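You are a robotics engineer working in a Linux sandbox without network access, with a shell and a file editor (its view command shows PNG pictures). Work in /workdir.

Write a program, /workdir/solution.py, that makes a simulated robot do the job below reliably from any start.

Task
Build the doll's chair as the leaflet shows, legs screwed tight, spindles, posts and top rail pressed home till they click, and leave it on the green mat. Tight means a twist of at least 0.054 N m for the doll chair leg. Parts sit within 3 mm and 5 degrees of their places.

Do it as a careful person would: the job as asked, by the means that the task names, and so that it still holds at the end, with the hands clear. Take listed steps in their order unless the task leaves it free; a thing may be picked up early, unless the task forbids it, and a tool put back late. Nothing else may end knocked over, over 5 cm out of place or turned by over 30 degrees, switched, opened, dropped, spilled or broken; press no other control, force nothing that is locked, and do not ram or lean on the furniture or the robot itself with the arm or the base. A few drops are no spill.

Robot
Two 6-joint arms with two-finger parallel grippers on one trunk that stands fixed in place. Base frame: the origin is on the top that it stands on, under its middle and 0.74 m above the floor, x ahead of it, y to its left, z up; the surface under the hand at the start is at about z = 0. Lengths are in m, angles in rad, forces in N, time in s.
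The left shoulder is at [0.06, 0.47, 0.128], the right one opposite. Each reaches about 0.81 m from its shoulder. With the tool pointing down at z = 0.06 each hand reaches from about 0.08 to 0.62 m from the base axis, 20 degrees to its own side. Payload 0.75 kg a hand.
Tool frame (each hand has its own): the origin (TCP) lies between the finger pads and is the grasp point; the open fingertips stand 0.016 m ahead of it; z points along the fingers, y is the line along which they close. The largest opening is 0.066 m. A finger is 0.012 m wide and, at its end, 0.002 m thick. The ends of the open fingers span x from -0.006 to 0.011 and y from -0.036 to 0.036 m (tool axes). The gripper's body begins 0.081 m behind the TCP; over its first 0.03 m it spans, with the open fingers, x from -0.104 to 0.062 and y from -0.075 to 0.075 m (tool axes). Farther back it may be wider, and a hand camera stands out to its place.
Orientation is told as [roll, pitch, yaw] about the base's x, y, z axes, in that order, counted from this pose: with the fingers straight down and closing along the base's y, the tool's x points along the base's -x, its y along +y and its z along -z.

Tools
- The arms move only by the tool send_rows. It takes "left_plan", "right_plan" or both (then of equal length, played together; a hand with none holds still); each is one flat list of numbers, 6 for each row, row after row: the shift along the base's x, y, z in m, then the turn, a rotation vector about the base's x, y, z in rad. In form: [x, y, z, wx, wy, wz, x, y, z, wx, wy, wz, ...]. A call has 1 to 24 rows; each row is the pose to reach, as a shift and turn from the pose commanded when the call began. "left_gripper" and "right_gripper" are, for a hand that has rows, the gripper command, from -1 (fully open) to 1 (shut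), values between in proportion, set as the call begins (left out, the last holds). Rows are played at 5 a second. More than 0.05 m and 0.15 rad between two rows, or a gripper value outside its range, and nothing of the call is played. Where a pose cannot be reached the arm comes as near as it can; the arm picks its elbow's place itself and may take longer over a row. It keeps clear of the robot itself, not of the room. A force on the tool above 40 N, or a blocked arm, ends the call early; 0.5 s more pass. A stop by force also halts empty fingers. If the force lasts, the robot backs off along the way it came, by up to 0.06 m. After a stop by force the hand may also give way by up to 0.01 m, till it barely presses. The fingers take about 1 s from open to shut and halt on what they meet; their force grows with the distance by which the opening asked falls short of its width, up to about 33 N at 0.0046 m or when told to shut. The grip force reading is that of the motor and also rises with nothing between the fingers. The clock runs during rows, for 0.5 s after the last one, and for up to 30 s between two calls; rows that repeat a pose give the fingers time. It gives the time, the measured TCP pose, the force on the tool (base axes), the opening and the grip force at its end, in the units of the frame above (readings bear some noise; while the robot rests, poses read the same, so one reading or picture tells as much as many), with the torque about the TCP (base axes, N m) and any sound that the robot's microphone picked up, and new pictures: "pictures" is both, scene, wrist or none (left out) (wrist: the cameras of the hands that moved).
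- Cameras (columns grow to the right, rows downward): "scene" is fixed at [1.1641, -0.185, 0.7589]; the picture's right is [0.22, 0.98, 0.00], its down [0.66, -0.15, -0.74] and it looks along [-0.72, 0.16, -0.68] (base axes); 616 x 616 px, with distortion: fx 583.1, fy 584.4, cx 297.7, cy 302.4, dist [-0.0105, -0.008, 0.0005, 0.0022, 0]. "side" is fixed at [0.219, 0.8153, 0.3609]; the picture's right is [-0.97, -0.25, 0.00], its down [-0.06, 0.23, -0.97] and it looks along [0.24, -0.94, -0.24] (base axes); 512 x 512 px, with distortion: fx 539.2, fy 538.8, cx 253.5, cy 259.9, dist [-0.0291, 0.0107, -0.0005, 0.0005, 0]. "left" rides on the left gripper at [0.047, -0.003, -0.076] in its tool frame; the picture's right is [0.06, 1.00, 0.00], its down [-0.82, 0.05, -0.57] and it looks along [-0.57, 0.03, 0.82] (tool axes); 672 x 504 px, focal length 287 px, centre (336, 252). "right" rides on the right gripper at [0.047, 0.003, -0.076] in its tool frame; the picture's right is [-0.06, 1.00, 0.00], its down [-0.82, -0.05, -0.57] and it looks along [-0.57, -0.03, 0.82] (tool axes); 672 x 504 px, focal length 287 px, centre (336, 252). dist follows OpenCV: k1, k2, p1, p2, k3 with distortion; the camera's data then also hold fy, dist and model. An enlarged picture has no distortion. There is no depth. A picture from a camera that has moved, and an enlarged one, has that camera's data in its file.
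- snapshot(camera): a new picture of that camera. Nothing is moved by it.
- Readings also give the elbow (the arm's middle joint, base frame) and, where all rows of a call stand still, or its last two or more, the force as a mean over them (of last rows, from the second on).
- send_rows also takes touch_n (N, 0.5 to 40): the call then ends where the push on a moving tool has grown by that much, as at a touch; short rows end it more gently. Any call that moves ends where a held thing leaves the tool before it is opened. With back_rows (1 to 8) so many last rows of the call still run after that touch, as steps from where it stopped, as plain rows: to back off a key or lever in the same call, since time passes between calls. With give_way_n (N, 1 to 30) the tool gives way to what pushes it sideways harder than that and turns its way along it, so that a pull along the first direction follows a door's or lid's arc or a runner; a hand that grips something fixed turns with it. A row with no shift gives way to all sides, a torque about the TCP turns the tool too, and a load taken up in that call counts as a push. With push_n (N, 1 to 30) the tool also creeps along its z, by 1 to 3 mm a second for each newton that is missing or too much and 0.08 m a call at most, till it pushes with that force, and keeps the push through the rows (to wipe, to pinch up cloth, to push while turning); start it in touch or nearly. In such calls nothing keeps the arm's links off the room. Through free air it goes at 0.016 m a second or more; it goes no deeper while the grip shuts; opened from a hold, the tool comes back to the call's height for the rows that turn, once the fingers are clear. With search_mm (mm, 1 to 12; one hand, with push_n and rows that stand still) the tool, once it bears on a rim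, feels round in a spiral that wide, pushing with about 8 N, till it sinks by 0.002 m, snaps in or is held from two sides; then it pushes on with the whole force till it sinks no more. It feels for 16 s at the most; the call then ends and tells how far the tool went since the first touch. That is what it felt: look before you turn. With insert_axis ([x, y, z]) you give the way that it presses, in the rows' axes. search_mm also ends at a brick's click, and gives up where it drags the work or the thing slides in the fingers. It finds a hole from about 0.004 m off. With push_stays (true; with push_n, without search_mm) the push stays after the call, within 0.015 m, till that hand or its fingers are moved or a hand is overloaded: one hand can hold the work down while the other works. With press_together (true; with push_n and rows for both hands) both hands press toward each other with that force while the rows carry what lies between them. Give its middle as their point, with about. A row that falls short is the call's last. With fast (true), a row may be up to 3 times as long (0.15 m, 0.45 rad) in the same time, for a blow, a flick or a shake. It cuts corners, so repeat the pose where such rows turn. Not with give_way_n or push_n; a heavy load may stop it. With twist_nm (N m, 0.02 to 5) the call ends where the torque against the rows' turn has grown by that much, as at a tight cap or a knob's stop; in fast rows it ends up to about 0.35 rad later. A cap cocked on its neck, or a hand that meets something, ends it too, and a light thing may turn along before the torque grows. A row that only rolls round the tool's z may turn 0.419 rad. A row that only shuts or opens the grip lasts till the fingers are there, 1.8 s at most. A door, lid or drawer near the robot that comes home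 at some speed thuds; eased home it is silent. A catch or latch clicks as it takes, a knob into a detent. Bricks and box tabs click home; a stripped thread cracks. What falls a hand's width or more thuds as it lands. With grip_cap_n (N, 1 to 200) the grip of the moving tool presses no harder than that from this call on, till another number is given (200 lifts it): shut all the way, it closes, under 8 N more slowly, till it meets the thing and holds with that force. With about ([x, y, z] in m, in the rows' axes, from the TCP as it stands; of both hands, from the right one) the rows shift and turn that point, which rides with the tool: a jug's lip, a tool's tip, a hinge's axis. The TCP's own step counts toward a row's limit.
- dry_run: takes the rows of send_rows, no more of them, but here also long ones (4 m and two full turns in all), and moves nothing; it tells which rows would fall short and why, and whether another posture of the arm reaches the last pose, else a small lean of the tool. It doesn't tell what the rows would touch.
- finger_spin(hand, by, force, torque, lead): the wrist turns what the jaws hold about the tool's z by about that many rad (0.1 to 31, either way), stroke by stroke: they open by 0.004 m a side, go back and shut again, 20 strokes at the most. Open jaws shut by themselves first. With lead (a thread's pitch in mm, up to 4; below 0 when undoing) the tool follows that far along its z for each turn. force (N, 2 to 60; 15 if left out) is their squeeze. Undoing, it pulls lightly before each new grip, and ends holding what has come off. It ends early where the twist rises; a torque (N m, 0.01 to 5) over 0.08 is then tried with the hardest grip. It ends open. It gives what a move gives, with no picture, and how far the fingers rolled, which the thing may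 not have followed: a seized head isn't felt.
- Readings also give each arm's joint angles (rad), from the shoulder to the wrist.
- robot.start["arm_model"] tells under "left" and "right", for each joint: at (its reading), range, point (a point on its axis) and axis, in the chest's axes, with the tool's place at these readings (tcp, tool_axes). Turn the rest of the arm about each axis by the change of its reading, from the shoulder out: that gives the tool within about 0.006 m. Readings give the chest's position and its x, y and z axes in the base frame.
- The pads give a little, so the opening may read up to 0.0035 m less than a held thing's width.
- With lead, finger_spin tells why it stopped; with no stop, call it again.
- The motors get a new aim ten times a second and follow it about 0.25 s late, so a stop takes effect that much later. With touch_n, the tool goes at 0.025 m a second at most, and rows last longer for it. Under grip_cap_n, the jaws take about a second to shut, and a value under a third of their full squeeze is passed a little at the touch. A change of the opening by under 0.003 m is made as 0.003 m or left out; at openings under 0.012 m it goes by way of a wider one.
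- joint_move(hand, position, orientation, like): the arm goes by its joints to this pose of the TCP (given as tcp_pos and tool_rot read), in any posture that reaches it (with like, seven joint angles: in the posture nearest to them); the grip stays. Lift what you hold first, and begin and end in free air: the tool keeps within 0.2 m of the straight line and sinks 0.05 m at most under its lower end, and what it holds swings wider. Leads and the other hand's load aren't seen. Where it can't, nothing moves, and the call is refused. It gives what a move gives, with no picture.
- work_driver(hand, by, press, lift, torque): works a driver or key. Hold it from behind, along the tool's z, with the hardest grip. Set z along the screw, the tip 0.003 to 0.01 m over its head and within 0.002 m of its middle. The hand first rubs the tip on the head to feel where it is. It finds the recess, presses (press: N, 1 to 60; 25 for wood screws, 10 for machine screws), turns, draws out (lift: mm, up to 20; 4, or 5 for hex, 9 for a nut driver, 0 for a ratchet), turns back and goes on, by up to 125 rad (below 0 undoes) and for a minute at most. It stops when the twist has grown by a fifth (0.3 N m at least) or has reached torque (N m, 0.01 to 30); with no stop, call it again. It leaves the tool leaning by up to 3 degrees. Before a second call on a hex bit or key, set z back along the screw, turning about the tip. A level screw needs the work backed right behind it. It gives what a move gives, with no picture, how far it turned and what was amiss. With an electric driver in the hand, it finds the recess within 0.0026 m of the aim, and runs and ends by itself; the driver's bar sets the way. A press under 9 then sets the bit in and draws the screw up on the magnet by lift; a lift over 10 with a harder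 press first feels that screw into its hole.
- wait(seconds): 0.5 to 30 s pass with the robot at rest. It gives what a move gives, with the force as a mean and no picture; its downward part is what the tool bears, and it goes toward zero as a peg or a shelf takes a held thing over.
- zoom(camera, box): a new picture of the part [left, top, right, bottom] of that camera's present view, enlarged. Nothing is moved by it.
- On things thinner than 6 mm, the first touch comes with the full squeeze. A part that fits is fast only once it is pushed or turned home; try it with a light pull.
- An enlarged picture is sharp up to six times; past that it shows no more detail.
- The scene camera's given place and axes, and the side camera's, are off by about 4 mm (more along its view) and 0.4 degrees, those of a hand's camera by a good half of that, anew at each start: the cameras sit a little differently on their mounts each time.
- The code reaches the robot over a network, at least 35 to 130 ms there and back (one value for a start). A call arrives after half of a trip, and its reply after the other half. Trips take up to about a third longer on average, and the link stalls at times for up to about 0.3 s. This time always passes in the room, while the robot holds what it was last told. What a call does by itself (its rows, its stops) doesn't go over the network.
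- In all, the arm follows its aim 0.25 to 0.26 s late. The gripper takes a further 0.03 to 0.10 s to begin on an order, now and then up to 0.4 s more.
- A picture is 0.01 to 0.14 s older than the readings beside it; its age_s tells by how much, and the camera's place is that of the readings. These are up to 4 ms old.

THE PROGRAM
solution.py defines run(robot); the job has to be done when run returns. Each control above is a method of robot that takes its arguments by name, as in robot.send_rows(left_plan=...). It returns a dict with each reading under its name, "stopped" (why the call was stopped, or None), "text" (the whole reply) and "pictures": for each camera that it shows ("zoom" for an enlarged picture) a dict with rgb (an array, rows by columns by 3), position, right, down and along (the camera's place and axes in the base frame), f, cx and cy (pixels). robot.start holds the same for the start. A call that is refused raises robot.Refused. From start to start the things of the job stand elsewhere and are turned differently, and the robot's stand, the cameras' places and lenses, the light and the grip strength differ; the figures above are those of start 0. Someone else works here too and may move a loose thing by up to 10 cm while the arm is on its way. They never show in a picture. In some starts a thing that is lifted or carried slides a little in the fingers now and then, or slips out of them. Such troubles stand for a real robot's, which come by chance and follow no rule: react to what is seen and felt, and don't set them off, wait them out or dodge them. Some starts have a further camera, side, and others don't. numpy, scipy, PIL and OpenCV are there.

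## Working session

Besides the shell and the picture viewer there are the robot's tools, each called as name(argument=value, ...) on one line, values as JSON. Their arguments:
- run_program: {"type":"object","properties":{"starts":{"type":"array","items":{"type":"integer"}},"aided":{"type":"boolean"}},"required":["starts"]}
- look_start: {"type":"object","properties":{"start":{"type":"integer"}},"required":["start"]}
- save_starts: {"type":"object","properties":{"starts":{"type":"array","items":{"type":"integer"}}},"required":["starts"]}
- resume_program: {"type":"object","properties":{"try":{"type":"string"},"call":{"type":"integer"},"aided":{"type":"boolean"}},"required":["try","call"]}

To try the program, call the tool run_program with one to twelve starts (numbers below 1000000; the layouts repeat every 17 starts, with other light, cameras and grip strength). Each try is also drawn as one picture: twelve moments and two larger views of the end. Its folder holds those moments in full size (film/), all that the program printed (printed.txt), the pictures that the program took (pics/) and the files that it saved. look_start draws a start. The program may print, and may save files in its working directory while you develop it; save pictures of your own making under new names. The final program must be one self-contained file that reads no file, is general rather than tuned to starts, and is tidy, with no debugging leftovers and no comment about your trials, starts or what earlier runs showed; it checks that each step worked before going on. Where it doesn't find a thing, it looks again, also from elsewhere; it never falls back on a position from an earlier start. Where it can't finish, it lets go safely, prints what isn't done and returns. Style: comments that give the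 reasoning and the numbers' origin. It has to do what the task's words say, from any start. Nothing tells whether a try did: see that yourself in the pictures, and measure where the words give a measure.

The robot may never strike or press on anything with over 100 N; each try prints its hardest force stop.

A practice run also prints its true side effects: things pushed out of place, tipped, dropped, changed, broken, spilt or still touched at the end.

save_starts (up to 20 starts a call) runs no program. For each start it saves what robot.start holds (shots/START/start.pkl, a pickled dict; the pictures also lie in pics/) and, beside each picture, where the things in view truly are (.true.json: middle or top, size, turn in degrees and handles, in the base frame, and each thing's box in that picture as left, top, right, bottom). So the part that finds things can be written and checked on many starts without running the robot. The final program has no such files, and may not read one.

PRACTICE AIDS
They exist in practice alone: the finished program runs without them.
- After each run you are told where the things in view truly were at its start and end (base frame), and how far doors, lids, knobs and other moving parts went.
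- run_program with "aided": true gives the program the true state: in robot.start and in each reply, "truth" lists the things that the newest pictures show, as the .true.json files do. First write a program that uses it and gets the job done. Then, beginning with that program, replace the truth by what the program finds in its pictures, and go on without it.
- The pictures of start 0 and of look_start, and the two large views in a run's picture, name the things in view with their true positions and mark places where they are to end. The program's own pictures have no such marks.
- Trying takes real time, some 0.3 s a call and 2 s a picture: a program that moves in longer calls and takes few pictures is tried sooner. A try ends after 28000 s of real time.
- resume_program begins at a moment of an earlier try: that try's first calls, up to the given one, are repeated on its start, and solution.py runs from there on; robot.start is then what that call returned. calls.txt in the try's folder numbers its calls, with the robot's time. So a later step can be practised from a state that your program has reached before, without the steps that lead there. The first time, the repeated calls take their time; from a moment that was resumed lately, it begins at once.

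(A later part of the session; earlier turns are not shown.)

View /workdir/view/scenes0.png

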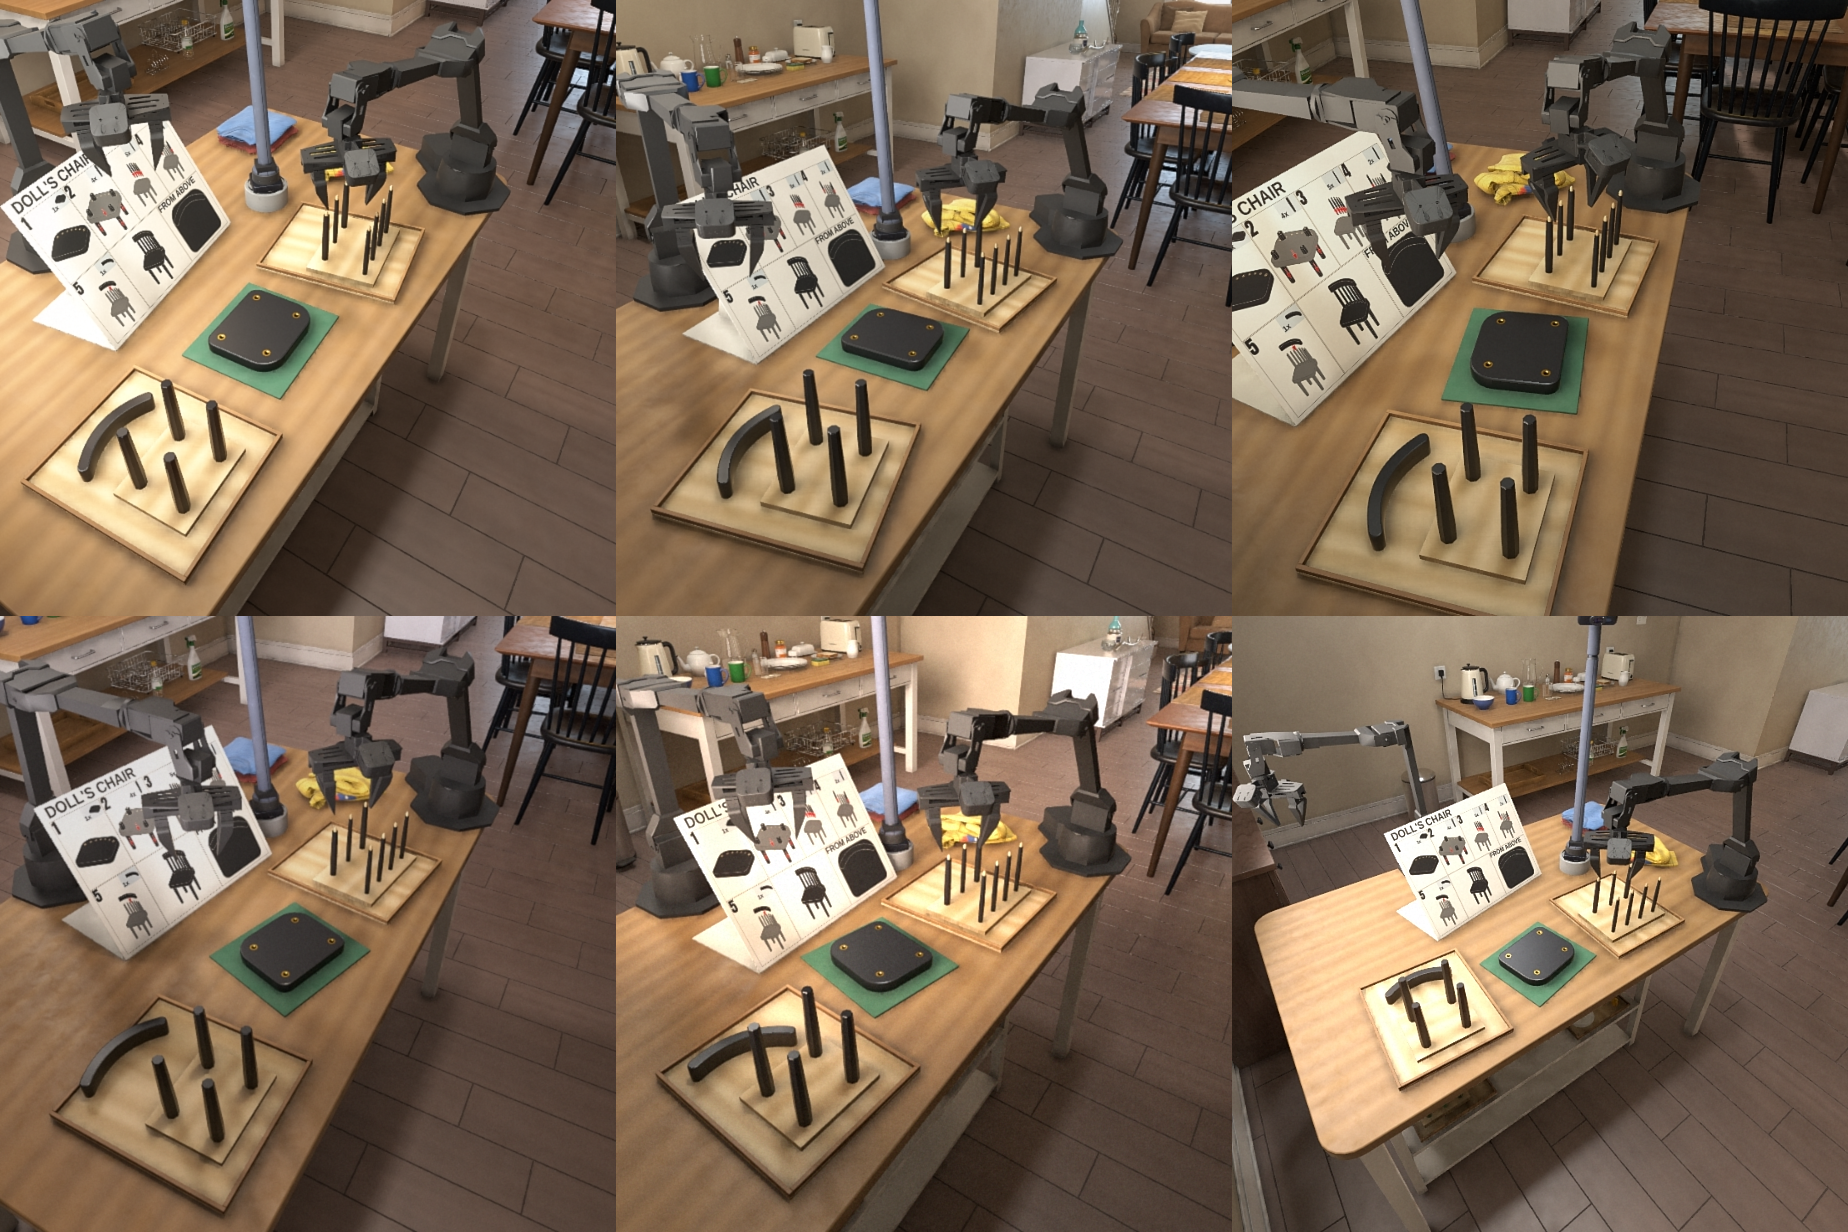

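View /workdir/view/scenes1.png

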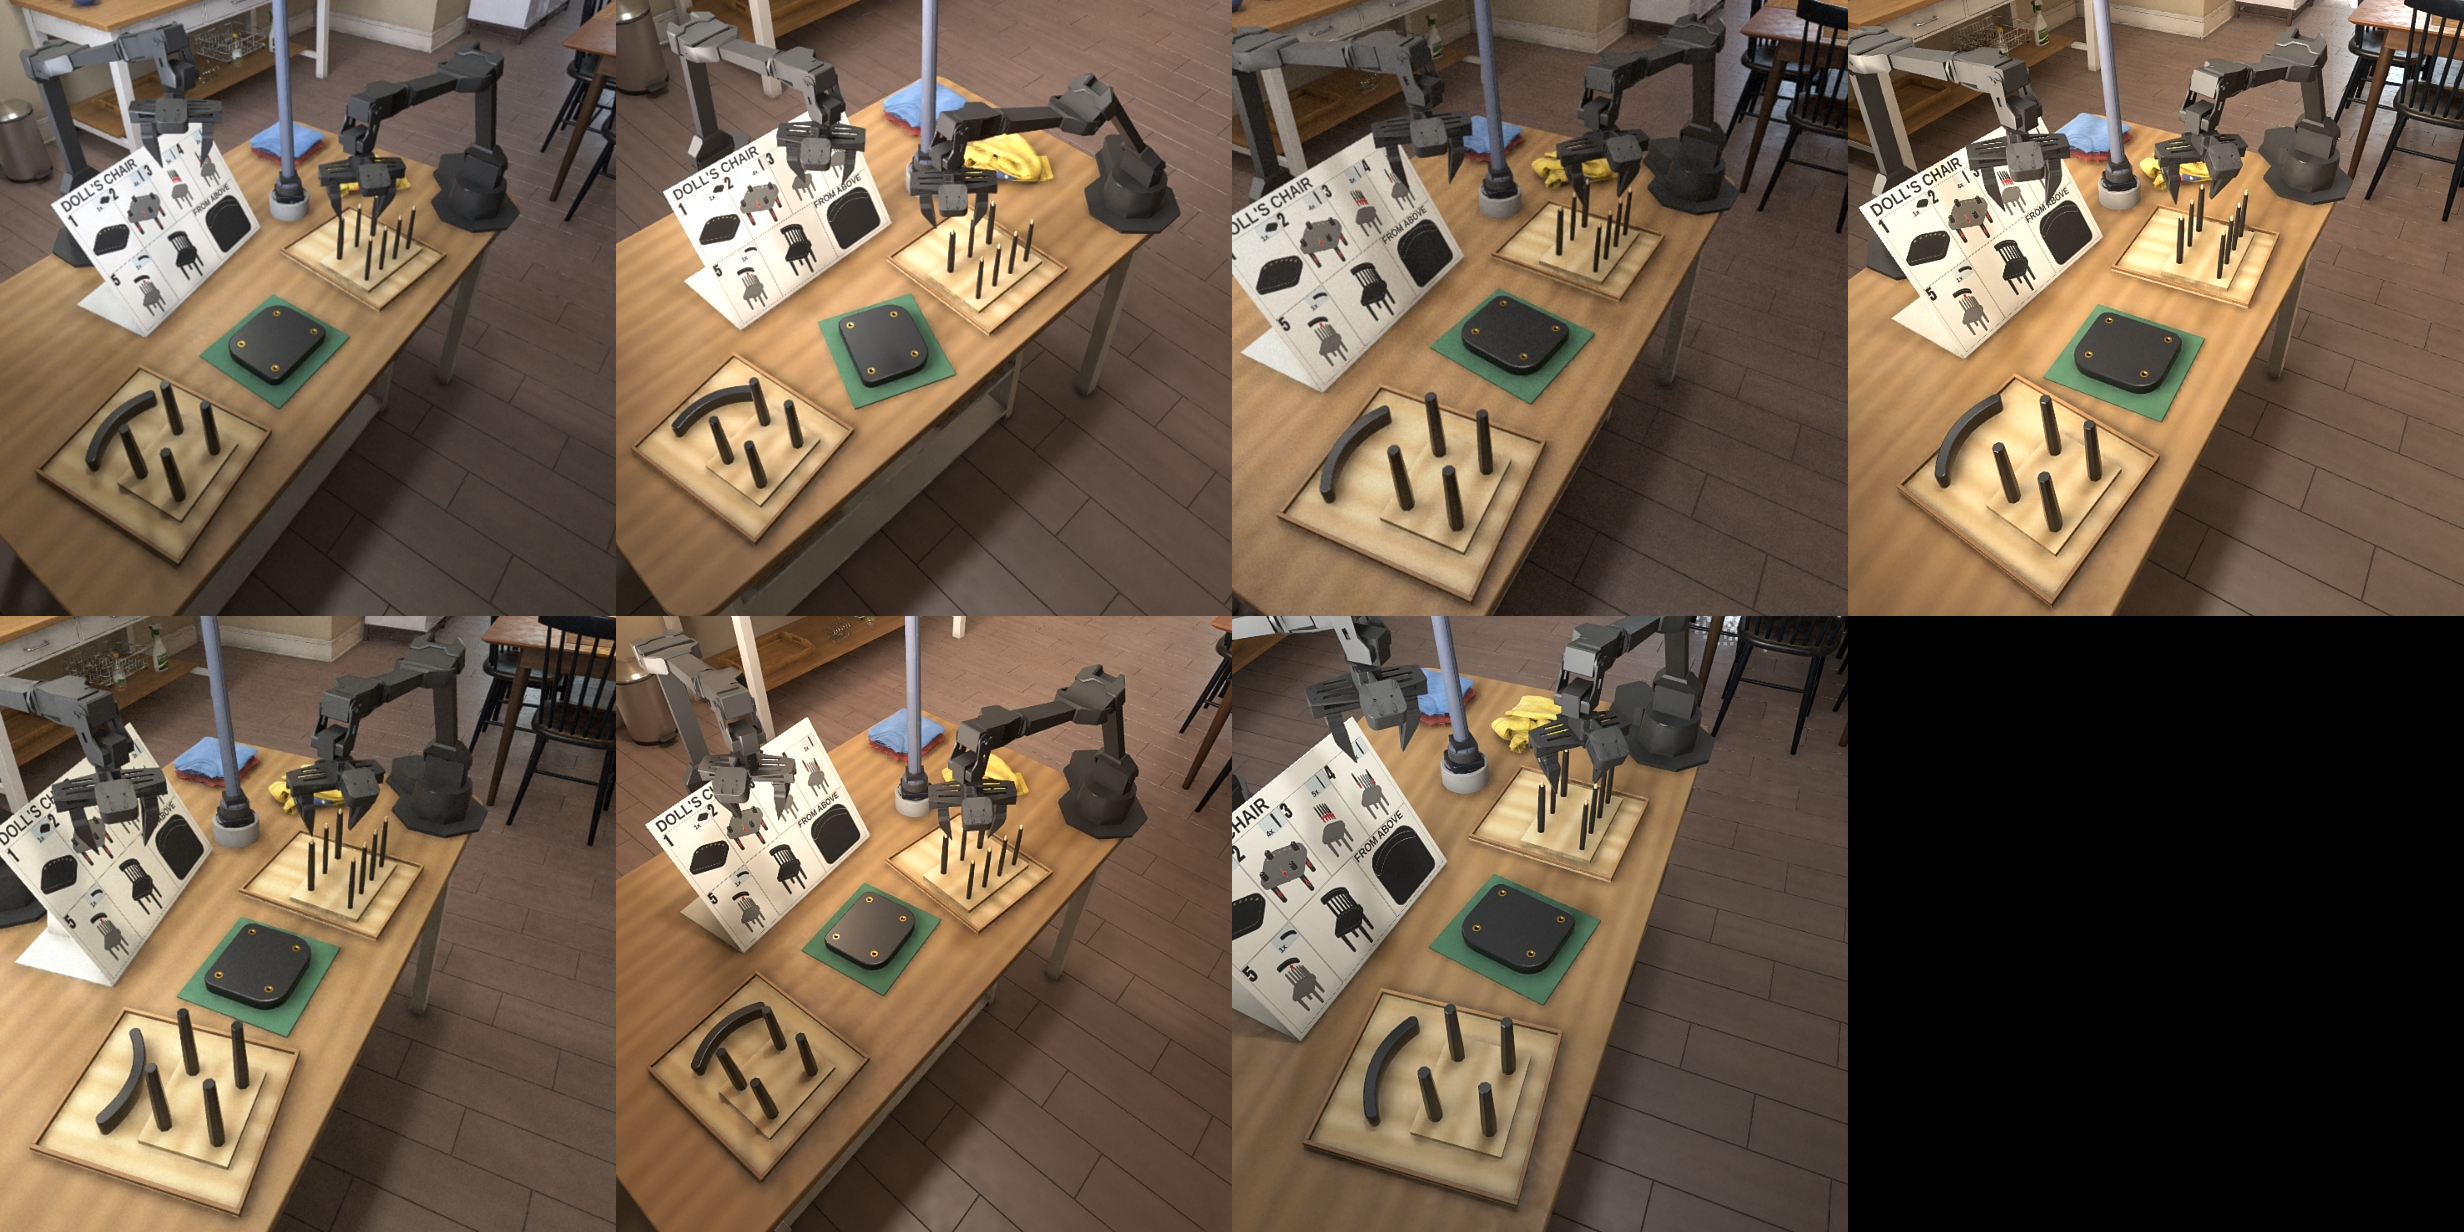

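```bash
cd /workdir; python3 -c "
import json,pickle,numpy as np
ids=[0,1,2,3,5,6,8,10,12,13,14,15,16]
for s in ids:
    T={}
    st=pickle.load(open(f'shots/{s}/start.pkl','rb'))
    print('==',s,list(st['pictures']), 'L',st['left_tcp_pos'],st['left_tool_rot'],'R',st['right_tcp_pos'],st['right_tool_rot'], 'sh',st['arm_model']['left']['point'][0],st['arm_model']['right']['point'][0], st['chest position'], 'cam', st['pictures']['scene']['position'], st['pictures']['scene']['f'], st['pictures']['scene']['rgb'].shape, st['pictures']['left']['f'],st['pictures']['left']['rgb'].shape)
    d=json.load(open(f'shots/{s}/pics/000_scene.true.json'))
    seen=set()
    for t in d['things']:
        if t['name'] in seen and t['name'] not in ('doll chair leg',): continue
        seen.add(t['name'])
        print('   ',t['name'],t.get('centre',t.get('top')),t['size'],t['yaw'],t.get('tilt'))
"
```

```text
== 0 ['scene', 'right', 'left', 'side'] L [0.3431, 0.0797, 0.209] [0.014, 0.01, -0.007] R [0.3291, -0.2585, 0.3073] [-0.01, 0.009, -0.004] sh [0.06, 0.47, -0.048] [0.06, -0.47, -0.048] [-0.0001, -0.0, 0.1278] cam [ 1.1641 -0.185   0.7589] 583.1 (616, 616, 3) 287.1 (504, 672, 3)
    green mat [0.434, -0.086, 0.005] [0.22, 0.2] 139.0 None
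    doll chair seat [0.434, -0.086, 0.016] [0.164, 0.14, 0.022] 139.0 180
    doll chair leg [0.743, -0.251, 0.074] [0.022, 0.022, 0.132] 139.0 180
    doll chair leg [0.675, -0.192, 0.074] [0.022, 0.022, 0.132] 139.0 180
    doll chair leg [0.694, -0.308, 0.074] [0.022, 0.022, 0.132] 139.0 180
    doll chair leg [0.626, -0.249, 0.074] [0.022, 0.022, 0.132] 139.0 180
    corner post [0.261, 0.074, 0.069] [0.015, 0.015, 0.124] 145.0 0
    thin spindle [0.325, 0.139, 0.069] [0.011, 0.011, 0.124] 145.0 0
    top rail [0.602, -0.345, 0.021] [0.159, 0.04, 0.03] 139.0 0
    spindle tray [0.223, 0.124, 0.008] [0.25, 0.29, 0.016] 145.0 0
    leaflet [0.189, -0.297, 0.133] [0.42, 0.193, 0.265] 144.0 0
== 1 ['scene', 'right', 'left', 'side'] L [0.3482, 0.0534, 0.2098] [0.014, 0.009, -0.007] R [0.4266, -0.339, 0.2118] [-0.005, 0.012, 0.003] sh [0.06, 0.47, -0.048] [0.06, -0.47, -0.048] [-0.0002, -0.0, 0.1281] cam [ 1.2304 -0.2475  0.6059] 570.9 (616, 616, 3) 287.1 (504, 672, 3)
    green mat [0.386, -0.073, 0.005] [0.22, 0.2] -130.0 None
    doll chair seat [0.386, -0.073, 0.016] [0.164, 0.14, 0.022] -130.0 180
    doll chair leg [0.732, -0.221, 0.074] [0.022, 0.022, 0.132] 150.0 180
    doll chair leg [0.654, -0.175, 0.074] [0.022, 0.022, 0.132] 150.0 180
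    doll chair leg [0.694, -0.285, 0.074] [0.022, 0.022, 0.132] 150.0 180
    doll chair leg [0.616, -0.24, 0.074] [0.022, 0.022, 0.132] 150.0 180
    corner post [0.235, 0.073, 0.069] [0.015, 0.015, 0.124] 129.0 0
    thin spindle [0.315, 0.117, 0.069] [0.011, 0.011, 0.124] 129.0 0
    top rail [0.61, -0.339, 0.021] [0.159, 0.04, 0.03] 150.0 0
    spindle tray [0.213, 0.132, 0.008] [0.25, 0.29, 0.016] 129.0 0
== 2 ['scene', 'right', 'left', 'side'] L [0.3476, 0.0614, 0.2098] [0.014, 0.009, -0.005] R [0.3693, -0.1924, 0.2112] [-0.01, 0.016, 0.002] sh [0.06, 0.47, -0.048] [0.06, -0.47, -0.048] [-0.0, 0.0002, 0.128] cam [ 1.0912 -0.4054  0.6841] 644.5 (616, 616, 3) 287.1 (504, 672, 3)
    green mat [0.411, -0.058, 0.005] [0.22, 0.2] -37.0 None
    doll chair seat [0.411, -0.058, 0.016] [0.164, 0.14, 0.022] -37.0 180
    doll chair leg [0.711, -0.229, 0.074] [0.022, 0.022, 0.132] 137.0 180
    doll chair leg [0.645, -0.168, 0.074] [0.022, 0.022, 0.132] 137.0 180
    doll chair leg [0.66, -0.284, 0.074] [0.022, 0.022, 0.132] 137.0 180
    doll chair leg [0.594, -0.222, 0.074] [0.022, 0.022, 0.132] 137.0 180
    corner post [0.246, 0.089, 0.069] [0.015, 0.015, 0.124] 130.0 0
    thin spindle [0.325, 0.136, 0.069] [0.011, 0.011, 0.124] 130.0 0
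    top rail [0.566, -0.318, 0.021] [0.159, 0.04, 0.03] 137.0 0
    leaflet [0.192, -0.283, 0.133] [0.42, 0.193, 0.265] 124.0 0
== 3 ['scene', 'right', 'left', 'side'] L [0.3445, 0.0761, 0.2369] [0.014, 0.01, -0.005] R [0.3614, -0.2082, 0.2119] [-0.009, 0.009, 0.0] sh [0.06, 0.47, -0.048] [0.06, -0.47, -0.048] [-0.0, 0.0001, 0.128] cam [ 1.1592 -0.2747  0.7389] 575.9 (616, 616, 3) 287.1 (504, 672, 3)
    green mat [0.435, -0.071, 0.005] [0.22, 0.2] -62.0 None
    doll chair seat [0.435, -0.071, 0.016] [0.164, 0.14, 0.022] -62.0 180
    doll chair leg [0.753, -0.268, 0.074] [0.022, 0.022, 0.132] 136.0 180
    doll chair leg [0.688, -0.205, 0.074] [0.022, 0.022, 0.132] 136.0 180
    doll chair leg [0.701, -0.322, 0.074] [0.022, 0.022, 0.132] 136.0 180
    doll chair leg [0.636, -0.259, 0.074] [0.022, 0.022, 0.132] 136.0 180
    corner post [0.247, 0.079, 0.069] [0.015, 0.015, 0.124] 128.0 0
    thin spindle [0.328, 0.122, 0.069] [0.011, 0.011, 0.124] 128.0 0
    top rail [0.579, -0.38, 0.021] [0.159, 0.04, 0.03] 124.0 0
    leaflet [0.165, -0.247, 0.133] [0.42, 0.193, 0.265] 126.0 0
== 5 ['scene', 'right', 'left', 'side'] L [0.3451, 0.069, 0.21] [0.016, 0.011, -0.007] R [0.3369, -0.2455, 0.2484] [-0.009, 0.012, 0.002] sh [0.06, 0.47, -0.048] [0.06, -0.47, -0.048] [-0.0001, -0.0, 0.128] cam [ 1.2041 -0.1749  0.6423] 559.7 (616, 616, 3) 287.1 (504, 672, 3)
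    green mat [0.387, -0.087, 0.005] [0.22, 0.2] 32.0 None
    doll chair seat [0.387, -0.087, 0.016] [0.164, 0.14, 0.022] 32.0 180
    doll chair leg [0.719, -0.229, 0.074] [0.022, 0.022, 0.132] 131.0 180
    doll chair leg [0.66, -0.161, 0.074] [0.022, 0.022, 0.132] 131.0 180
    doll chair leg [0.662, -0.278, 0.074] [0.022, 0.022, 0.132] 131.0 180
    doll chair leg [0.603, -0.21, 0.074] [0.022, 0.022, 0.132] 131.0 180
    corner post [0.237, 0.078, 0.069] [0.015, 0.015, 0.124] 133.0 0
    thin spindle [0.313, 0.128, 0.069] [0.011, 0.011, 0.124] 133.0 0
    top rail [0.579, -0.316, 0.021] [0.159, 0.04, 0.03] 108.0 0
    leaflet [0.166, -0.22, 0.133] [0.42, 0.193, 0.265] 135.0 0
    spindle tray [0.211, 0.135, 0.008] [0.25, 0.29, 0.016] 133.0 0
== 6 ['scene', 'right', 'left', 'side'] L [0.3371, 0.1025, 0.2094] [0.012, 0.009, -0.005] R [0.2876, -0.7536, 0.2505] [0.023, 0.019, -0.005] sh [0.06, 0.47, -0.048] [0.06, -0.47, -0.048] [-0.0001, 0.0, 0.1278] cam [1.1804 0.0524 0.7513] 418.9 (616, 616, 3) 287.1 (504, 672, 3)
    green mat [0.444, -0.053, 0.005] [0.22, 0.2] 147.0 None
    doll chair seat [0.444, -0.053, 0.016] [0.164, 0.14, 0.022] 147.0 180
    doll chair leg [0.73, -0.24, 0.074] [0.022, 0.022, 0.132] 132.0 180
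    doll chair leg [0.67, -0.173, 0.074] [0.022, 0.022, 0.132] 132.0 180
    doll chair leg [0.674, -0.29, 0.074] [0.022, 0.022, 0.132] 132.0 180
    doll chair leg [0.614, -0.223, 0.074] [0.022, 0.022, 0.132] 132.0 180
    corner post [0.247, 0.076, 0.069] [0.015, 0.015, 0.124] 134.0 0
    thin spindle [0.322, 0.128, 0.069] [0.011, 0.011, 0.124] 134.0 0
    top rail [0.578, -0.316, 0.021] [0.159, 0.04, 0.03] 132.0 0
    spindle tray [0.219, 0.133, 0.008] [0.25, 0.29, 0.016] 134.0 0
== 8 ['scene', 'right', 'left', 'side'] L [0.3377, 0.0992, 0.2105] [0.012, 0.011, -0.005] R [0.2768, -0.2197, 0.3156] [-0.012, 0.008, 0.005] sh [0.06, 0.47, -0.048] [0.06, -0.47, -0.048] [0.0001, -0.0001, 0.1281] cam [ 1.1737 -0.1252  0.7935] 545.0 (616, 616, 3) 287.1 (504, 672, 3)
    green mat [0.462, -0.083, 0.005] [0.22, 0.2] -46.0 None
    doll chair seat [0.462, -0.083, 0.016] [0.164, 0.14, 0.022] -46.0 180
    doll chair leg [0.756, -0.258, 0.074] [0.022, 0.022, 0.132] 143.0 180
    doll chair leg [0.684, -0.204, 0.074] [0.022, 0.022, 0.132] 143.0 180
    doll chair leg [0.711, -0.318, 0.074] [0.022, 0.022, 0.132] 143.0 180
    doll chair leg [0.639, -0.264, 0.074] [0.022, 0.022, 0.132] 143.0 180
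    corner post [0.23, 0.086, 0.069] [0.015, 0.015, 0.124] 129.0 0
    thin spindle [0.309, 0.131, 0.069] [0.011, 0.011, 0.124] 129.0 0
    top rail [0.621, -0.362, 0.021] [0.159, 0.04, 0.03] 143.0 0
    spindle tray [0.208, 0.146, 0.008] [0.25, 0.29, 0.016] 129.0 0
    leaflet [0.18, -0.284, 0.133] [0.42, 0.193, 0.265] 143.0 0
== 10 ['scene', 'right', 'left', 'side'] L [0.3501, 0.0448, 0.2094] [0.014, 0.01, -0.005] R [0.2964, -0.1916, 0.267] [-0.011, 0.01, 0.004] sh [0.06, 0.47, -0.048] [0.06, -0.47, -0.048] [0.0, -0.0001, 0.128] cam [ 1.3422 -0.0361  1.1088] 722.0 (616, 616, 3) 287.1 (504, 672, 3)
    green mat [0.485, -0.085, 0.005] [0.22, 0.2] -157.0 None
    doll chair seat [0.485, -0.085, 0.016] [0.164, 0.14, 0.022] -157.0 180
    doll chair leg [0.776, -0.278, 0.074] [0.022, 0.022, 0.132] 145.0 180
    doll chair leg [0.702, -0.227, 0.074] [0.022, 0.022, 0.132] 145.0 180
    doll chair leg [0.734, -0.34, 0.074] [0.022, 0.022, 0.132] 145.0 180
    doll chair leg [0.66, -0.288, 0.074] [0.022, 0.022, 0.132] 145.0 180
    corner post [0.293, 0.046, 0.069] [0.015, 0.015, 0.124] 135.0 0
    thin spindle [0.368, 0.099, 0.069] [0.011, 0.011, 0.124] 135.0 0
    top rail [0.632, -0.381, 0.021] [0.159, 0.04, 0.03] 122.0 0
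    leaflet [0.226, -0.294, 0.133] [0.42, 0.193, 0.265] 137.0 0
    spindle tray [0.265, 0.102, 0.008] [0.25, 0.29, 0.016] 135.0 0
== 12 ['scene', 'right', 'left', 'side'] L [0.3373, 0.1017, 0.2102] [0.012, 0.01, -0.005] R [0.3001, -0.1859, 0.2604] [-0.016, 0.011, 0.0] sh [0.06, 0.47, -0.048] [0.06, -0.47, -0.048] [0.0001, -0.0002, 0.1282] cam [ 1.1684 -0.2597  0.7285] 586.0 (616, 616, 3) 287.1 (504, 672, 3)
    green mat [0.445, -0.085, 0.005] [0.22, 0.2] 39.0 None
    doll chair seat [0.445, -0.085, 0.016] [0.164, 0.14, 0.022] 39.0 180
    doll chair leg [0.769, -0.245, 0.074] [0.022, 0.022, 0.132] 142.0 180
    doll chair leg [0.698, -0.19, 0.074] [0.022, 0.022, 0.132] 142.0 180
    doll chair leg [0.723, -0.304, 0.074] [0.022, 0.022, 0.132] 142.0 180
    doll chair leg [0.652, -0.249, 0.074] [0.022, 0.022, 0.132] 142.0 180
    corner post [0.238, 0.067, 0.069] [0.015, 0.015, 0.124] 134.0 0
    thin spindle [0.313, 0.119, 0.069] [0.011, 0.011, 0.124] 134.0 0
    top rail [0.617, -0.371, 0.021] [0.159, 0.04, 0.03] 142.0 0
    leaflet [0.262, -0.337, 0.133] [0.42, 0.193, 0.265] 136.0 0
    spindle tray [0.21, 0.124, 0.008] [0.25, 0.29, 0.016] 134.0 0
== 13 ['scene', 'right', 'left', 'side'] L [0.3481, 0.0523, 0.2094] [0.014, 0.01, -0.007] R [0.3416, -0.2393, 0.252] [-0.009, 0.012, 0.003] sh [0.06, 0.47, -0.048] [0.06, -0.47, -0.048] [0.0, 0.0, 0.128] cam [ 1.1584 -0.2781  0.7623] 577.5 (616, 616, 3) 287.1 (504, 672, 3)
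    green mat [0.498, -0.12, 0.005] [0.22, 0.2] 49.0 None
    doll chair seat [0.498, -0.12, 0.016] [0.164, 0.14, 0.022] 49.0 180
    doll chair leg [0.772, -0.295, 0.074] [0.022, 0.022, 0.132] 130.0 180
    doll chair leg [0.714, -0.226, 0.074] [0.022, 0.022, 0.132] 130.0 180
    doll chair leg [0.714, -0.343, 0.074] [0.022, 0.022, 0.132] 130.0 180
    doll chair leg [0.656, -0.274, 0.074] [0.022, 0.022, 0.132] 130.0 180
    corner post [0.289, 0.05, 0.069] [0.015, 0.015, 0.124] 140.0 0
    thin spindle [0.358, 0.11, 0.069] [0.011, 0.011, 0.124] 140.0 0
    top rail [0.597, -0.401, 0.021] [0.159, 0.04, 0.03] 141.0 0
    leaflet [0.21, -0.298, 0.133] [0.42, 0.193, 0.265] 131.0 0
    spindle tray [0.256, 0.104, 0.008] [0.25, 0.29, 0.016] 140.0 0
== 14 ['scene', 'right', 'left', 'side'] L [0.3421, 0.0847, 0.209] [0.014, 0.01, -0.005] R [0.3356, -0.2484, 0.247] [-0.01, 0.011, 0.003] sh [0.06, 0.47, -0.048] [0.06, -0.47, -0.048] [0.0001, -0.0001, 0.1281] cam [ 1.1388 -0.2505  0.743 ] 621.4 (616, 616, 3) 287.1 (504, 672, 3)
    green mat [0.424, -0.069, 0.005] [0.22, 0.2] 136.0 None
    doll chair seat [0.424, -0.069, 0.016] [0.164, 0.14, 0.022] 136.0 180
    doll chair leg [0.71, -0.213, 0.074] [0.022, 0.022, 0.132] 144.0 180
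    doll chair leg [0.637, -0.161, 0.074] [0.022, 0.022, 0.132] 144.0 180
    doll chair leg [0.666, -0.274, 0.074] [0.022, 0.022, 0.132] 144.0 180
    doll chair leg [0.593, -0.221, 0.074] [0.022, 0.022, 0.132] 144.0 180
    corner post [0.254, 0.081, 0.069] [0.015, 0.015, 0.124] 132.0 0
    thin spindle [0.331, 0.131, 0.069] [0.011, 0.011, 0.124] 132.0 0
    top rail [0.583, -0.309, 0.021] [0.159, 0.04, 0.03] -25.0 0
    spindle tray [0.229, 0.139, 0.008] [0.25, 0.29, 0.016] 132.0 0
    leaflet [0.152, -0.264, 0.133] [0.42, 0.193, 0.265] 144.0 0
== 15 ['scene', 'right', 'left', 'side'] L [0.3446, 0.0723, 0.2099] [0.014, 0.009, -0.005] R [0.3312, -0.3068, 0.269] [-0.005, 0.014, 0.002] sh [0.06, 0.47, -0.048] [0.06, -0.47, -0.048] [0.0, 0.0001, 0.128] cam [ 1.0932 -0.0904  0.8709] 534.6 (616, 616, 3) 287.1 (504, 672, 3)
    green mat [0.414, -0.118, 0.005] [0.22, 0.2] 144.0 None
    doll chair seat [0.414, -0.118, 0.016] [0.164, 0.14, 0.022] 144.0 180
    doll chair leg [0.772, -0.289, 0.074] [0.022, 0.022, 0.132] 138.0 180
    doll chair leg [0.706, -0.229, 0.074] [0.022, 0.022, 0.132] 138.0 180
    doll chair leg [0.722, -0.345, 0.074] [0.022, 0.022, 0.132] 138.0 180
    doll chair leg [0.655, -0.284, 0.074] [0.022, 0.022, 0.132] 138.0 180
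    corner post [0.26, 0.044, 0.069] [0.015, 0.015, 0.124] 129.0 0
    thin spindle [0.34, 0.089, 0.069] [0.011, 0.011, 0.124] 129.0 0
    top rail [0.629, -0.381, 0.021] [0.159, 0.04, 0.03] 138.0 0
    leaflet [0.219, -0.322, 0.133] [0.42, 0.193, 0.265] 142.0 0
    spindle tray [0.238, 0.103, 0.008] [0.25, 0.29, 0.016] 129.0 0
== 16 ['scene', 'right', 'left', 'side'] L [0.3439, 0.0737, 0.2095] [0.014, 0.01, -0.007] R [0.2858, -0.2086, 0.3098] [-0.01, 0.007, 0.003] sh [0.06, 0.47, -0.048] [0.06, -0.47, -0.048] [0.0001, -0.0002, 0.128] cam [ 1.0406 -0.3245  0.7999] 609.6 (616, 616, 3) 287.1 (504, 672, 3)
    green mat [0.439, -0.072, 0.005] [0.22, 0.2] 35.0 None
    doll chair seat [0.439, -0.072, 0.016] [0.164, 0.14, 0.022] 35.0 180
    doll chair leg [0.737, -0.239, 0.074] [0.022, 0.022, 0.132] 141.0 180
    doll chair leg [0.667, -0.182, 0.074] [0.022, 0.022, 0.132] 141.0 180
    doll chair leg [0.69, -0.297, 0.074] [0.022, 0.022, 0.132] 141.0 180
    doll chair leg [0.62, -0.24, 0.074] [0.022, 0.022, 0.132] 141.0 180
    corner post [0.233, 0.07, 0.069] [0.015, 0.015, 0.124] 132.0 0
    thin spindle [0.309, 0.119, 0.069] [0.011, 0.011, 0.124] 132.0 0
    top rail [0.599, -0.338, 0.021] [0.159, 0.04, 0.03] 141.0 0
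    spindle tray [0.207, 0.128, 0.008] [0.25, 0.29, 0.016] 132.0 0
    leaflet [0.29, -0.344, 0.133] [0.42, 0.193, 0.265] 130.0 0
```

```bash
cd /workdir; cat > solution.py <<'EOF'
import numpy as np
def run(robot):
    print([a for a in dir(robot) if not a.startswith('__')])
    print(robot.start.keys())
    print(robot.start.get('truth'))
    for cam,box in [('side',[290,160,512,350]),('side',[330,170,430,250]),('side',[410,170,510,250]),('side',[310,240,410,320]),('side',[400,250,500,330]),
                    ('scene',[0,110,240,350]),('scene',[70,160,150,240]),('scene',[150,170,240,260]),('scene',[190,275,330,400]),('scene',[70,370,240,530]),('scene',[300,170,420,290]),
                    ('right',[0,0,380,230]),('right',[80,0,250,100]),('right',[80,60,220,210]),('right',[260,260,350,350]),('right',[440,110,520,170]),('left',[370,0,530,130]),('side',[290,280,450,440]),('side',[130,215,260,310])]:
        r=robot.zoom(camera=cam,box=box)
        p=r['pictures']['zoom']
        print(cam,box,{k:(v.shape if k=='rgb' else v) for k,v in p.items()}, r.get('t'))
    print(r['text'])
    r=robot.snapshot(camera='left')
    print(r['text'], r.keys())
EOF
```

```text
(no output)
```

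run_program(starts=[0], aided=true)

```text
start 0: the program ran to its end; ended at 3 s after 20 calls; force stops 0; side effects: none; picture: runs/002_start0/film.png
truly, at the start (base frame, m): green mat top [0.434, -0.086, 0.005], turned 139.0 degrees; doll chair seat middle [0.434, -0.086, 0.016], turned 139.0 degrees; doll chair leg middle [0.743, -0.251, 0.074], turned 139.0 degrees; doll chair leg middle [0.675, -0.192, 0.074], turned 139.0 degrees; doll chair leg middle [0.694, -0.308, 0.074], turned 139.0 degrees; doll chair leg middle [0.626, -0.249, 0.074], turned 139.0 degrees; corner post middle [0.261, 0.074, 0.069], turned 145.0 degrees; thin spindle middle [0.325, 0.139, 0.069], turned 145.0 degrees; thin spindle middle [0.284, 0.167, 0.069], turned 145.0 degrees; thin spindle middle [0.212, 0.108, 0.069], turned 145.0 degrees; thin spindle middle [0.243, 0.196, 0.069], turned 145.0 degrees; thin spindle middle [0.202, 0.225, 0.069], turned 145.0 degrees; corner post middle [0.163, 0.142, 0.069], turned 145.0 degrees; top rail middle [0.602, -0.345, 0.021], turned 139.0 degrees; spindle tray middle [0.223, 0.124, 0.008], turned 145.0 degrees; leaflet middle [0.189, -0.297, 0.133], turned 144.0 degrees
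truly, at the end (base frame, m): green mat top [0.434, -0.086, 0.005], turned 139.0 degrees; doll chair seat middle [0.434, -0.086, 0.016], turned 139.0 degrees; doll chair leg middle [0.743, -0.251, 0.074], turned 139.0 degrees; doll chair leg middle [0.675, -0.192, 0.074], turned 139.0 degrees; doll chair leg middle [0.694, -0.308, 0.074], turned 139.0 degrees; doll chair leg middle [0.626, -0.249, 0.074], turned 139.0 degrees; corner post middle [0.261, 0.074, 0.069], turned 145.0 degrees; thin spindle middle [0.325, 0.139, 0.069], turned 145.0 degrees; thin spindle middle [0.284, 0.167, 0.069], turned 145.0 degrees; thin spindle middle [0.212, 0.108, 0.069], turned 145.0 degrees; thin spindle middle [0.243, 0.196, 0.069], turned 145.0 degrees; thin spindle middle [0.202, 0.225, 0.069], turned 145.0 degrees; corner post middle [0.163, 0.142, 0.069], turned 145.0 degrees; top rail middle [0.602, -0.345, 0.021], turned 139.0 degrees; spindle tray middle [0.223, 0.124, 0.008], turned 145.0 degrees; leaflet middle [0.189, -0.297, 0.133], turned 144.0 degrees
4.6, 'cx': -11.7, 'cy': 679.2, 'age_s': 0.026, 'rgb': (616, 616, 3)} None
right [0, 0, 380, 230] {'position': array([ 0.2826, -0.2546,  0.3843]), 'right': array([ 0.0641,  0.9979, -0.0135]), 'down': array([ 0.8219, -0.0452,  0.5678]), 'along': array([ 0.5659, -0.0475, -0.823 ]), 'f': 507.7, 'cx': 594.2, 'cy': 445.6, 'age_s': 0.041, 'rgb': (504, 672, 3)} None
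right [80, 0, 250, 100] {'position': array([ 0.2826, -0.2546,  0.3843]), 'right': array([ 0.0641,  0.9979, -0.0135]), 'down': array([ 0.8219, -0.0452,  0.5678]), 'along': array([ 0.566 , -0.0475, -0.823 ]), 'f': 1134.8, 'cx': 1012.0, 'cy': 996.1, 'age_s': 0.024, 'rgb': (504, 672, 3)} None
right [80, 60, 220, 210] {'position': array([ 0.2826, -0.2546,  0.3843]), 'right': array([ 0.0641,  0.9979, -0.0135]), 'down': array([ 0.8219, -0.0452,  0.5678]), 'along': array([ 0.566 , -0.0475, -0.823 ]), 'f': 964.6, 'cx': 961.0, 'cy': 645.1, 'age_s': 0.031, 'rgb': (504, 672, 3)} None
right [260, 260, 350, 350] {'position': array([ 0.2826, -0.2546,  0.3844]), 'right': array([ 0.0641,  0.9979, -0.0135]), 'down': array([ 0.8219, -0.0452,  0.5678]), 'along': array([ 0.566 , -0.0475, -0.823 ]), 'f': 1607.7, 'cx': 509.6, 'cy': -44.8, 'age_s': 0.045, 'rgb': (504, 672, 3)} None
right [440, 110, 520, 170] {'position': array([ 0.2826, -0.2546,  0.3844]), 'right': array([ 0.0641,  0.9979, -0.0135]), 'down': array([ 0.8219, -0.0452,  0.5678]), 'along': array([ 0.566 , -0.0475, -0.823 ]), 'f': 2411.5, 'cx': -873.6, 'cy': 1192.8, 'age_s': 0.052, 'rgb': (504, 672, 3)} None
left [370, 0, 530, 130] {'position': array([0.297 , 0.0769, 0.2846]), 'right': array([-0.0522,  0.9986,  0.0125]), 'down': array([0.8225, 0.0359, 0.5677]), 'along': array([ 0.5665,  0.0399, -0.8231]), 'f': 1113.0, 'cx': -106.0, 'cy': 977.0, 'age_s': 0.026, 'rgb': (504, 672, 3)} None
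side [290, 280, 450, 440] {'position': array([0.219 , 0.8153, 0.3609]), 'right': array([-0.968 , -0.2511,  0.    ]), 'down': array([-0.0604,  0.2329, -0.9706]), 'along': array([ 0.2437, -0.9395, -0.2406]), 'f': 1710.7, 'cx': -115.6, 'cy': -64.0, 'age_s': 0.036, 'rgb': (512, 512, 3)} None
side [130, 215, 260, 310] {'position': array([0.219 , 0.8153, 0.3609]), 'right': array([-0.968 , -0.2511,  0.    ]), 'down': array([-0.0604,  0.2329, -0.9706]), 'along': array([ 0.2437, -0.9395, -0.2406]), 'f': 2119.4, 'cx': 486.3, 'cy': 245.5, 'age_s': 0.019, 'rgb': (512, 512, 3)} None
3.93 times; it has an f, cx and cy of its own
taken dict_keys(['stopped', 'text', 'taken', 'truth', 'pictures'])
```

```bash
cd /workdir; ls -R runs | head -80; head -c 3000 runs/002_start0/printed.txt; cat runs/002_start0/calls.txt
```

```text
runs:
002_start0

runs/002_start0:
calls.txt
film
film.png
pics
printed.txt
solution.py

runs/002_start0/film:
00_0s.png
01_0s.png
02_0s.png
03_0s.png
04_0s.png
05_0s.png
06_3s.png
07_3s.png
08_3s.png
09_3s.png
10_3s.png
11_3s.png

runs/002_start0/pics:
000_left.json
000_left.png
000_right.json
000_right.png
000_scene.json
000_scene.png
000_side.json
000_side.png
001_zoom.json
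001_zoom.png
002_zoom.json
002_zoom.png
003_zoom.json
003_zoom.png
004_zoom.json
004_zoom.png
005_zoom.json
005_zoom.png
006_zoom.json
006_zoom.png
007_zoom.json
007_zoom.png
008_zoom.json
008_zoom.png
009_zoom.json
009_zoom.png
010_zoom.json
010_zoom.png
011_zoom.json
011_zoom.png
012_zoom.json
012_zoom.png
013_zoom.json
013_zoom.png
014_zoom.json
014_zoom.png
015_zoom.json
015_zoom.png
016_zoom.json
016_zoom.png
017_zoom.json
017_zoom.png
018_zoom.json
018_zoom.png
019_zoom.json
019_zoom.png
020_left.json
020_left.png
['Refused', '_answer', '_n', 'start']
dict_keys(['stopped', 'text', 't', 'left_tcp_pos', 'left_tool_rot', 'left_contact_force', 'left_wrist_torque', 'left_gripper_width', 'left_grasp_force', 'left_joint angles', 'left_elbow', 'right_tcp_pos', 'right_tool_rot', 'right_contact_force', 'right_wrist_torque', 'right_gripper_width', 'right_grasp_force', 'right_joint angles', 'right_elbow', 'chest position', 'chest axes', 'truth', 'pictures', 'arm_model'])
[{'name': 'green mat', 'top': [0.434, -0.086, 0.005], 'size': [0.22, 0.2], 'yaw': 139.0}, {'name': 'doll chair seat', 'centre': [0.434, -0.086, 0.016], 'size': [0.164, 0.14, 0.022], 'yaw': 139.0, 'tilt': 180, 'foot_top_z': [0.005, 0.027]}, {'name': 'doll chair leg', 'centre': [0.743, -0.251, 0.074], 'size': [0.022, 0.022, 0.132], 'yaw': 139.0, 'tilt': 180, 'foot_top_z': [0.008, 0.14]}, {'name': 'doll chair leg', 'centre': [0.675, -0.192, 0.074], 'size': [0.022, 0.022, 0.132], 'yaw': 139.0, 'tilt': 180, 'foot_top_z': [0.008, 0.14]}, {'name': 'doll chair leg', 'centre': [0.694, -0.308, 0.074], 'size': [0.022, 0.022, 0.132], 'yaw': 139.0, 'tilt': 180, 'foot_top_z': [0.008, 0.14]}, {'name': 'doll chair leg', 'centre': [0.626, -0.249, 0.074], 'size': [0.022, 0.022, 0.132], 'yaw': 139.0, 'tilt': 180, 'foot_top_z': [0.008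, 0.14]}, {'name': 'corner post', 'centre': [0.261, 0.074, 0.069], 'size': [0.015, 0.015, 0.124], 'yaw': 145.0, 'tilt': 0, 'foot_top_z': [0.007, 0.131]}, {'name': 'thin spindle', 'centre': [0.325, 0.139, 0.069], 'size': [0.011, 0.011, 0.124], 'yaw': 145.0, 'tilt': 0, 'foot_top_z': [0.007, 0.131]}, {'name': 'thin spindle', 'centre': [0.284, 0.167, 0.069], 'size': [0.011, 0.011, 0.124], 'yaw': 145.0, 'tilt': 0, 'foot_top_z': [0.007, 0.131]}, {'name': 'thin spindle', 'centre': [0.212, 0.108, 0.069], 'size': [0.011, 0.011, 0.124], 'yaw': 145.0, 'tilt': 0, 'foot_top_z': [0.007, 0.131]}, {'name': 'thin spindle', 'centre': [0.243, 0.196, 0.069], 'size': [0.011, 0.011, 0.124], 'yaw': 145.0, 'tilt': 0, 'foot_top_z': [0.007, 0.131]}, {'name': 'thin spindle', 'centre': [0.202, 0.225, 0.069], 'size': [0.011, 0.011, 0.124], 'yaw': 145.0, 'tilt': 0, 'foot_top_z': [0.007, 0.131]}, {'name': 'corner post', 'centre': [0.163, 0.142, 0.069], 'size': [0.015, 0.015, 0.124], 'yaw': 145.0, 'tilt': 0, 'foot_top_z': [0.007, 0.131]}, {'name': 'top rail', 'centre': [0.602, -0.345, 0.021], 'size': [0.159, 0.04, 0.03], 'yaw': 139.0, 'tilt': 0, 'foot_top_z': [0.006, 0.036]}, {'name': 'spindle tray', 'centre': [0.223, 0.124, 0.008], 'size': [0.25, 0.29, 0.016], 'yaw': 145.0, 'tilt': 0, 'foot_top_z': [0.0, 0.016]}, {'name': 'leaflet', 'centre': [0.189, -0.297, 0.133], 'size': [0.42, 0.193, 0.265], 'yaw': 144.0, 'tilt': 0, 'foot_top_z': [0.0, 0.265]}]
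side [290, 160, 512, 350] {'position': array([0.219 , 0.8153, 0.3609]), 'right': array([-0.968 , -0.2511,  0.    ]), 'down': array([-0.0604,  0.2329, -0.9706]), 'along': array([ 0.2437, -0.9395, -0.2406]), 'f': 1234.6, 'cx': -83.6, 'cy': 267.0, 'age_s': 0.029, 'rgb': (512, 512,1 0.1 s zoom
2 0.2 s zoom
3 0.4 s zoom
4 0.5 s zoom
5 0.7 s zoom
6 0.8 s zoom
7 0.9 s zoom
8 1.1 s zoom
9 1.2 s zoom
10 1.4 s zoom
11 1.5 s zoom
12 1.6 s zoom
13 1.8 s zoom
14 1.9 s zoom
15 2.1 s zoom
16 2.2 s zoom
17 2.4 s zoom
18 2.6 s zoom
19 2.7 s zoom
20 2.9 s snapshot
```

```bash
cd /workdir; cat > mont.py <<'EOF'
import sys
from PIL import Image, ImageDraw
def mont(files,out,n=3,scale=1.0,label=True):
    ims=[Image.open(f).convert('RGB') for f in files]
    w=max(i.width for i in ims); h=max(i.height for i in ims)
    w=int(w*scale);h=int(h*scale)
    W=Image.new('RGB',(w*n,h*((len(ims)+n-1)//n)))
    for k,(i,f) in enumerate(zip(ims,files)):
        i=i.resize((int(i.width*scale),int(i.height*scale)),Image.LANCZOS)
        if label: ImageDraw.Draw(i).text((3,3),'/'.join(f.split('/')[-3:]),fill=(255,0,255))
        W.paste(i,((k%n)*w,(k//n)*h))
    W.save(out)
if __name__=='__main__':
    mont(sys.argv[4:],sys.argv[1],int(sys.argv[2]),float(sys.argv[3]))
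EOF
P=runs/002_start0/pics; python3 mont.py view/a.png 3 1 $P/00{1,2,3,4,5,6}_zoom.png; python3 mont.py view/b.png 3 1 $P/0{07,08,09,10,11,12}_zoom.png;  python3 mont.py view/c.png 3 1 $P/0{13,14,15,16,17,18,19}_zoom.png
```

```text
(no output)
```

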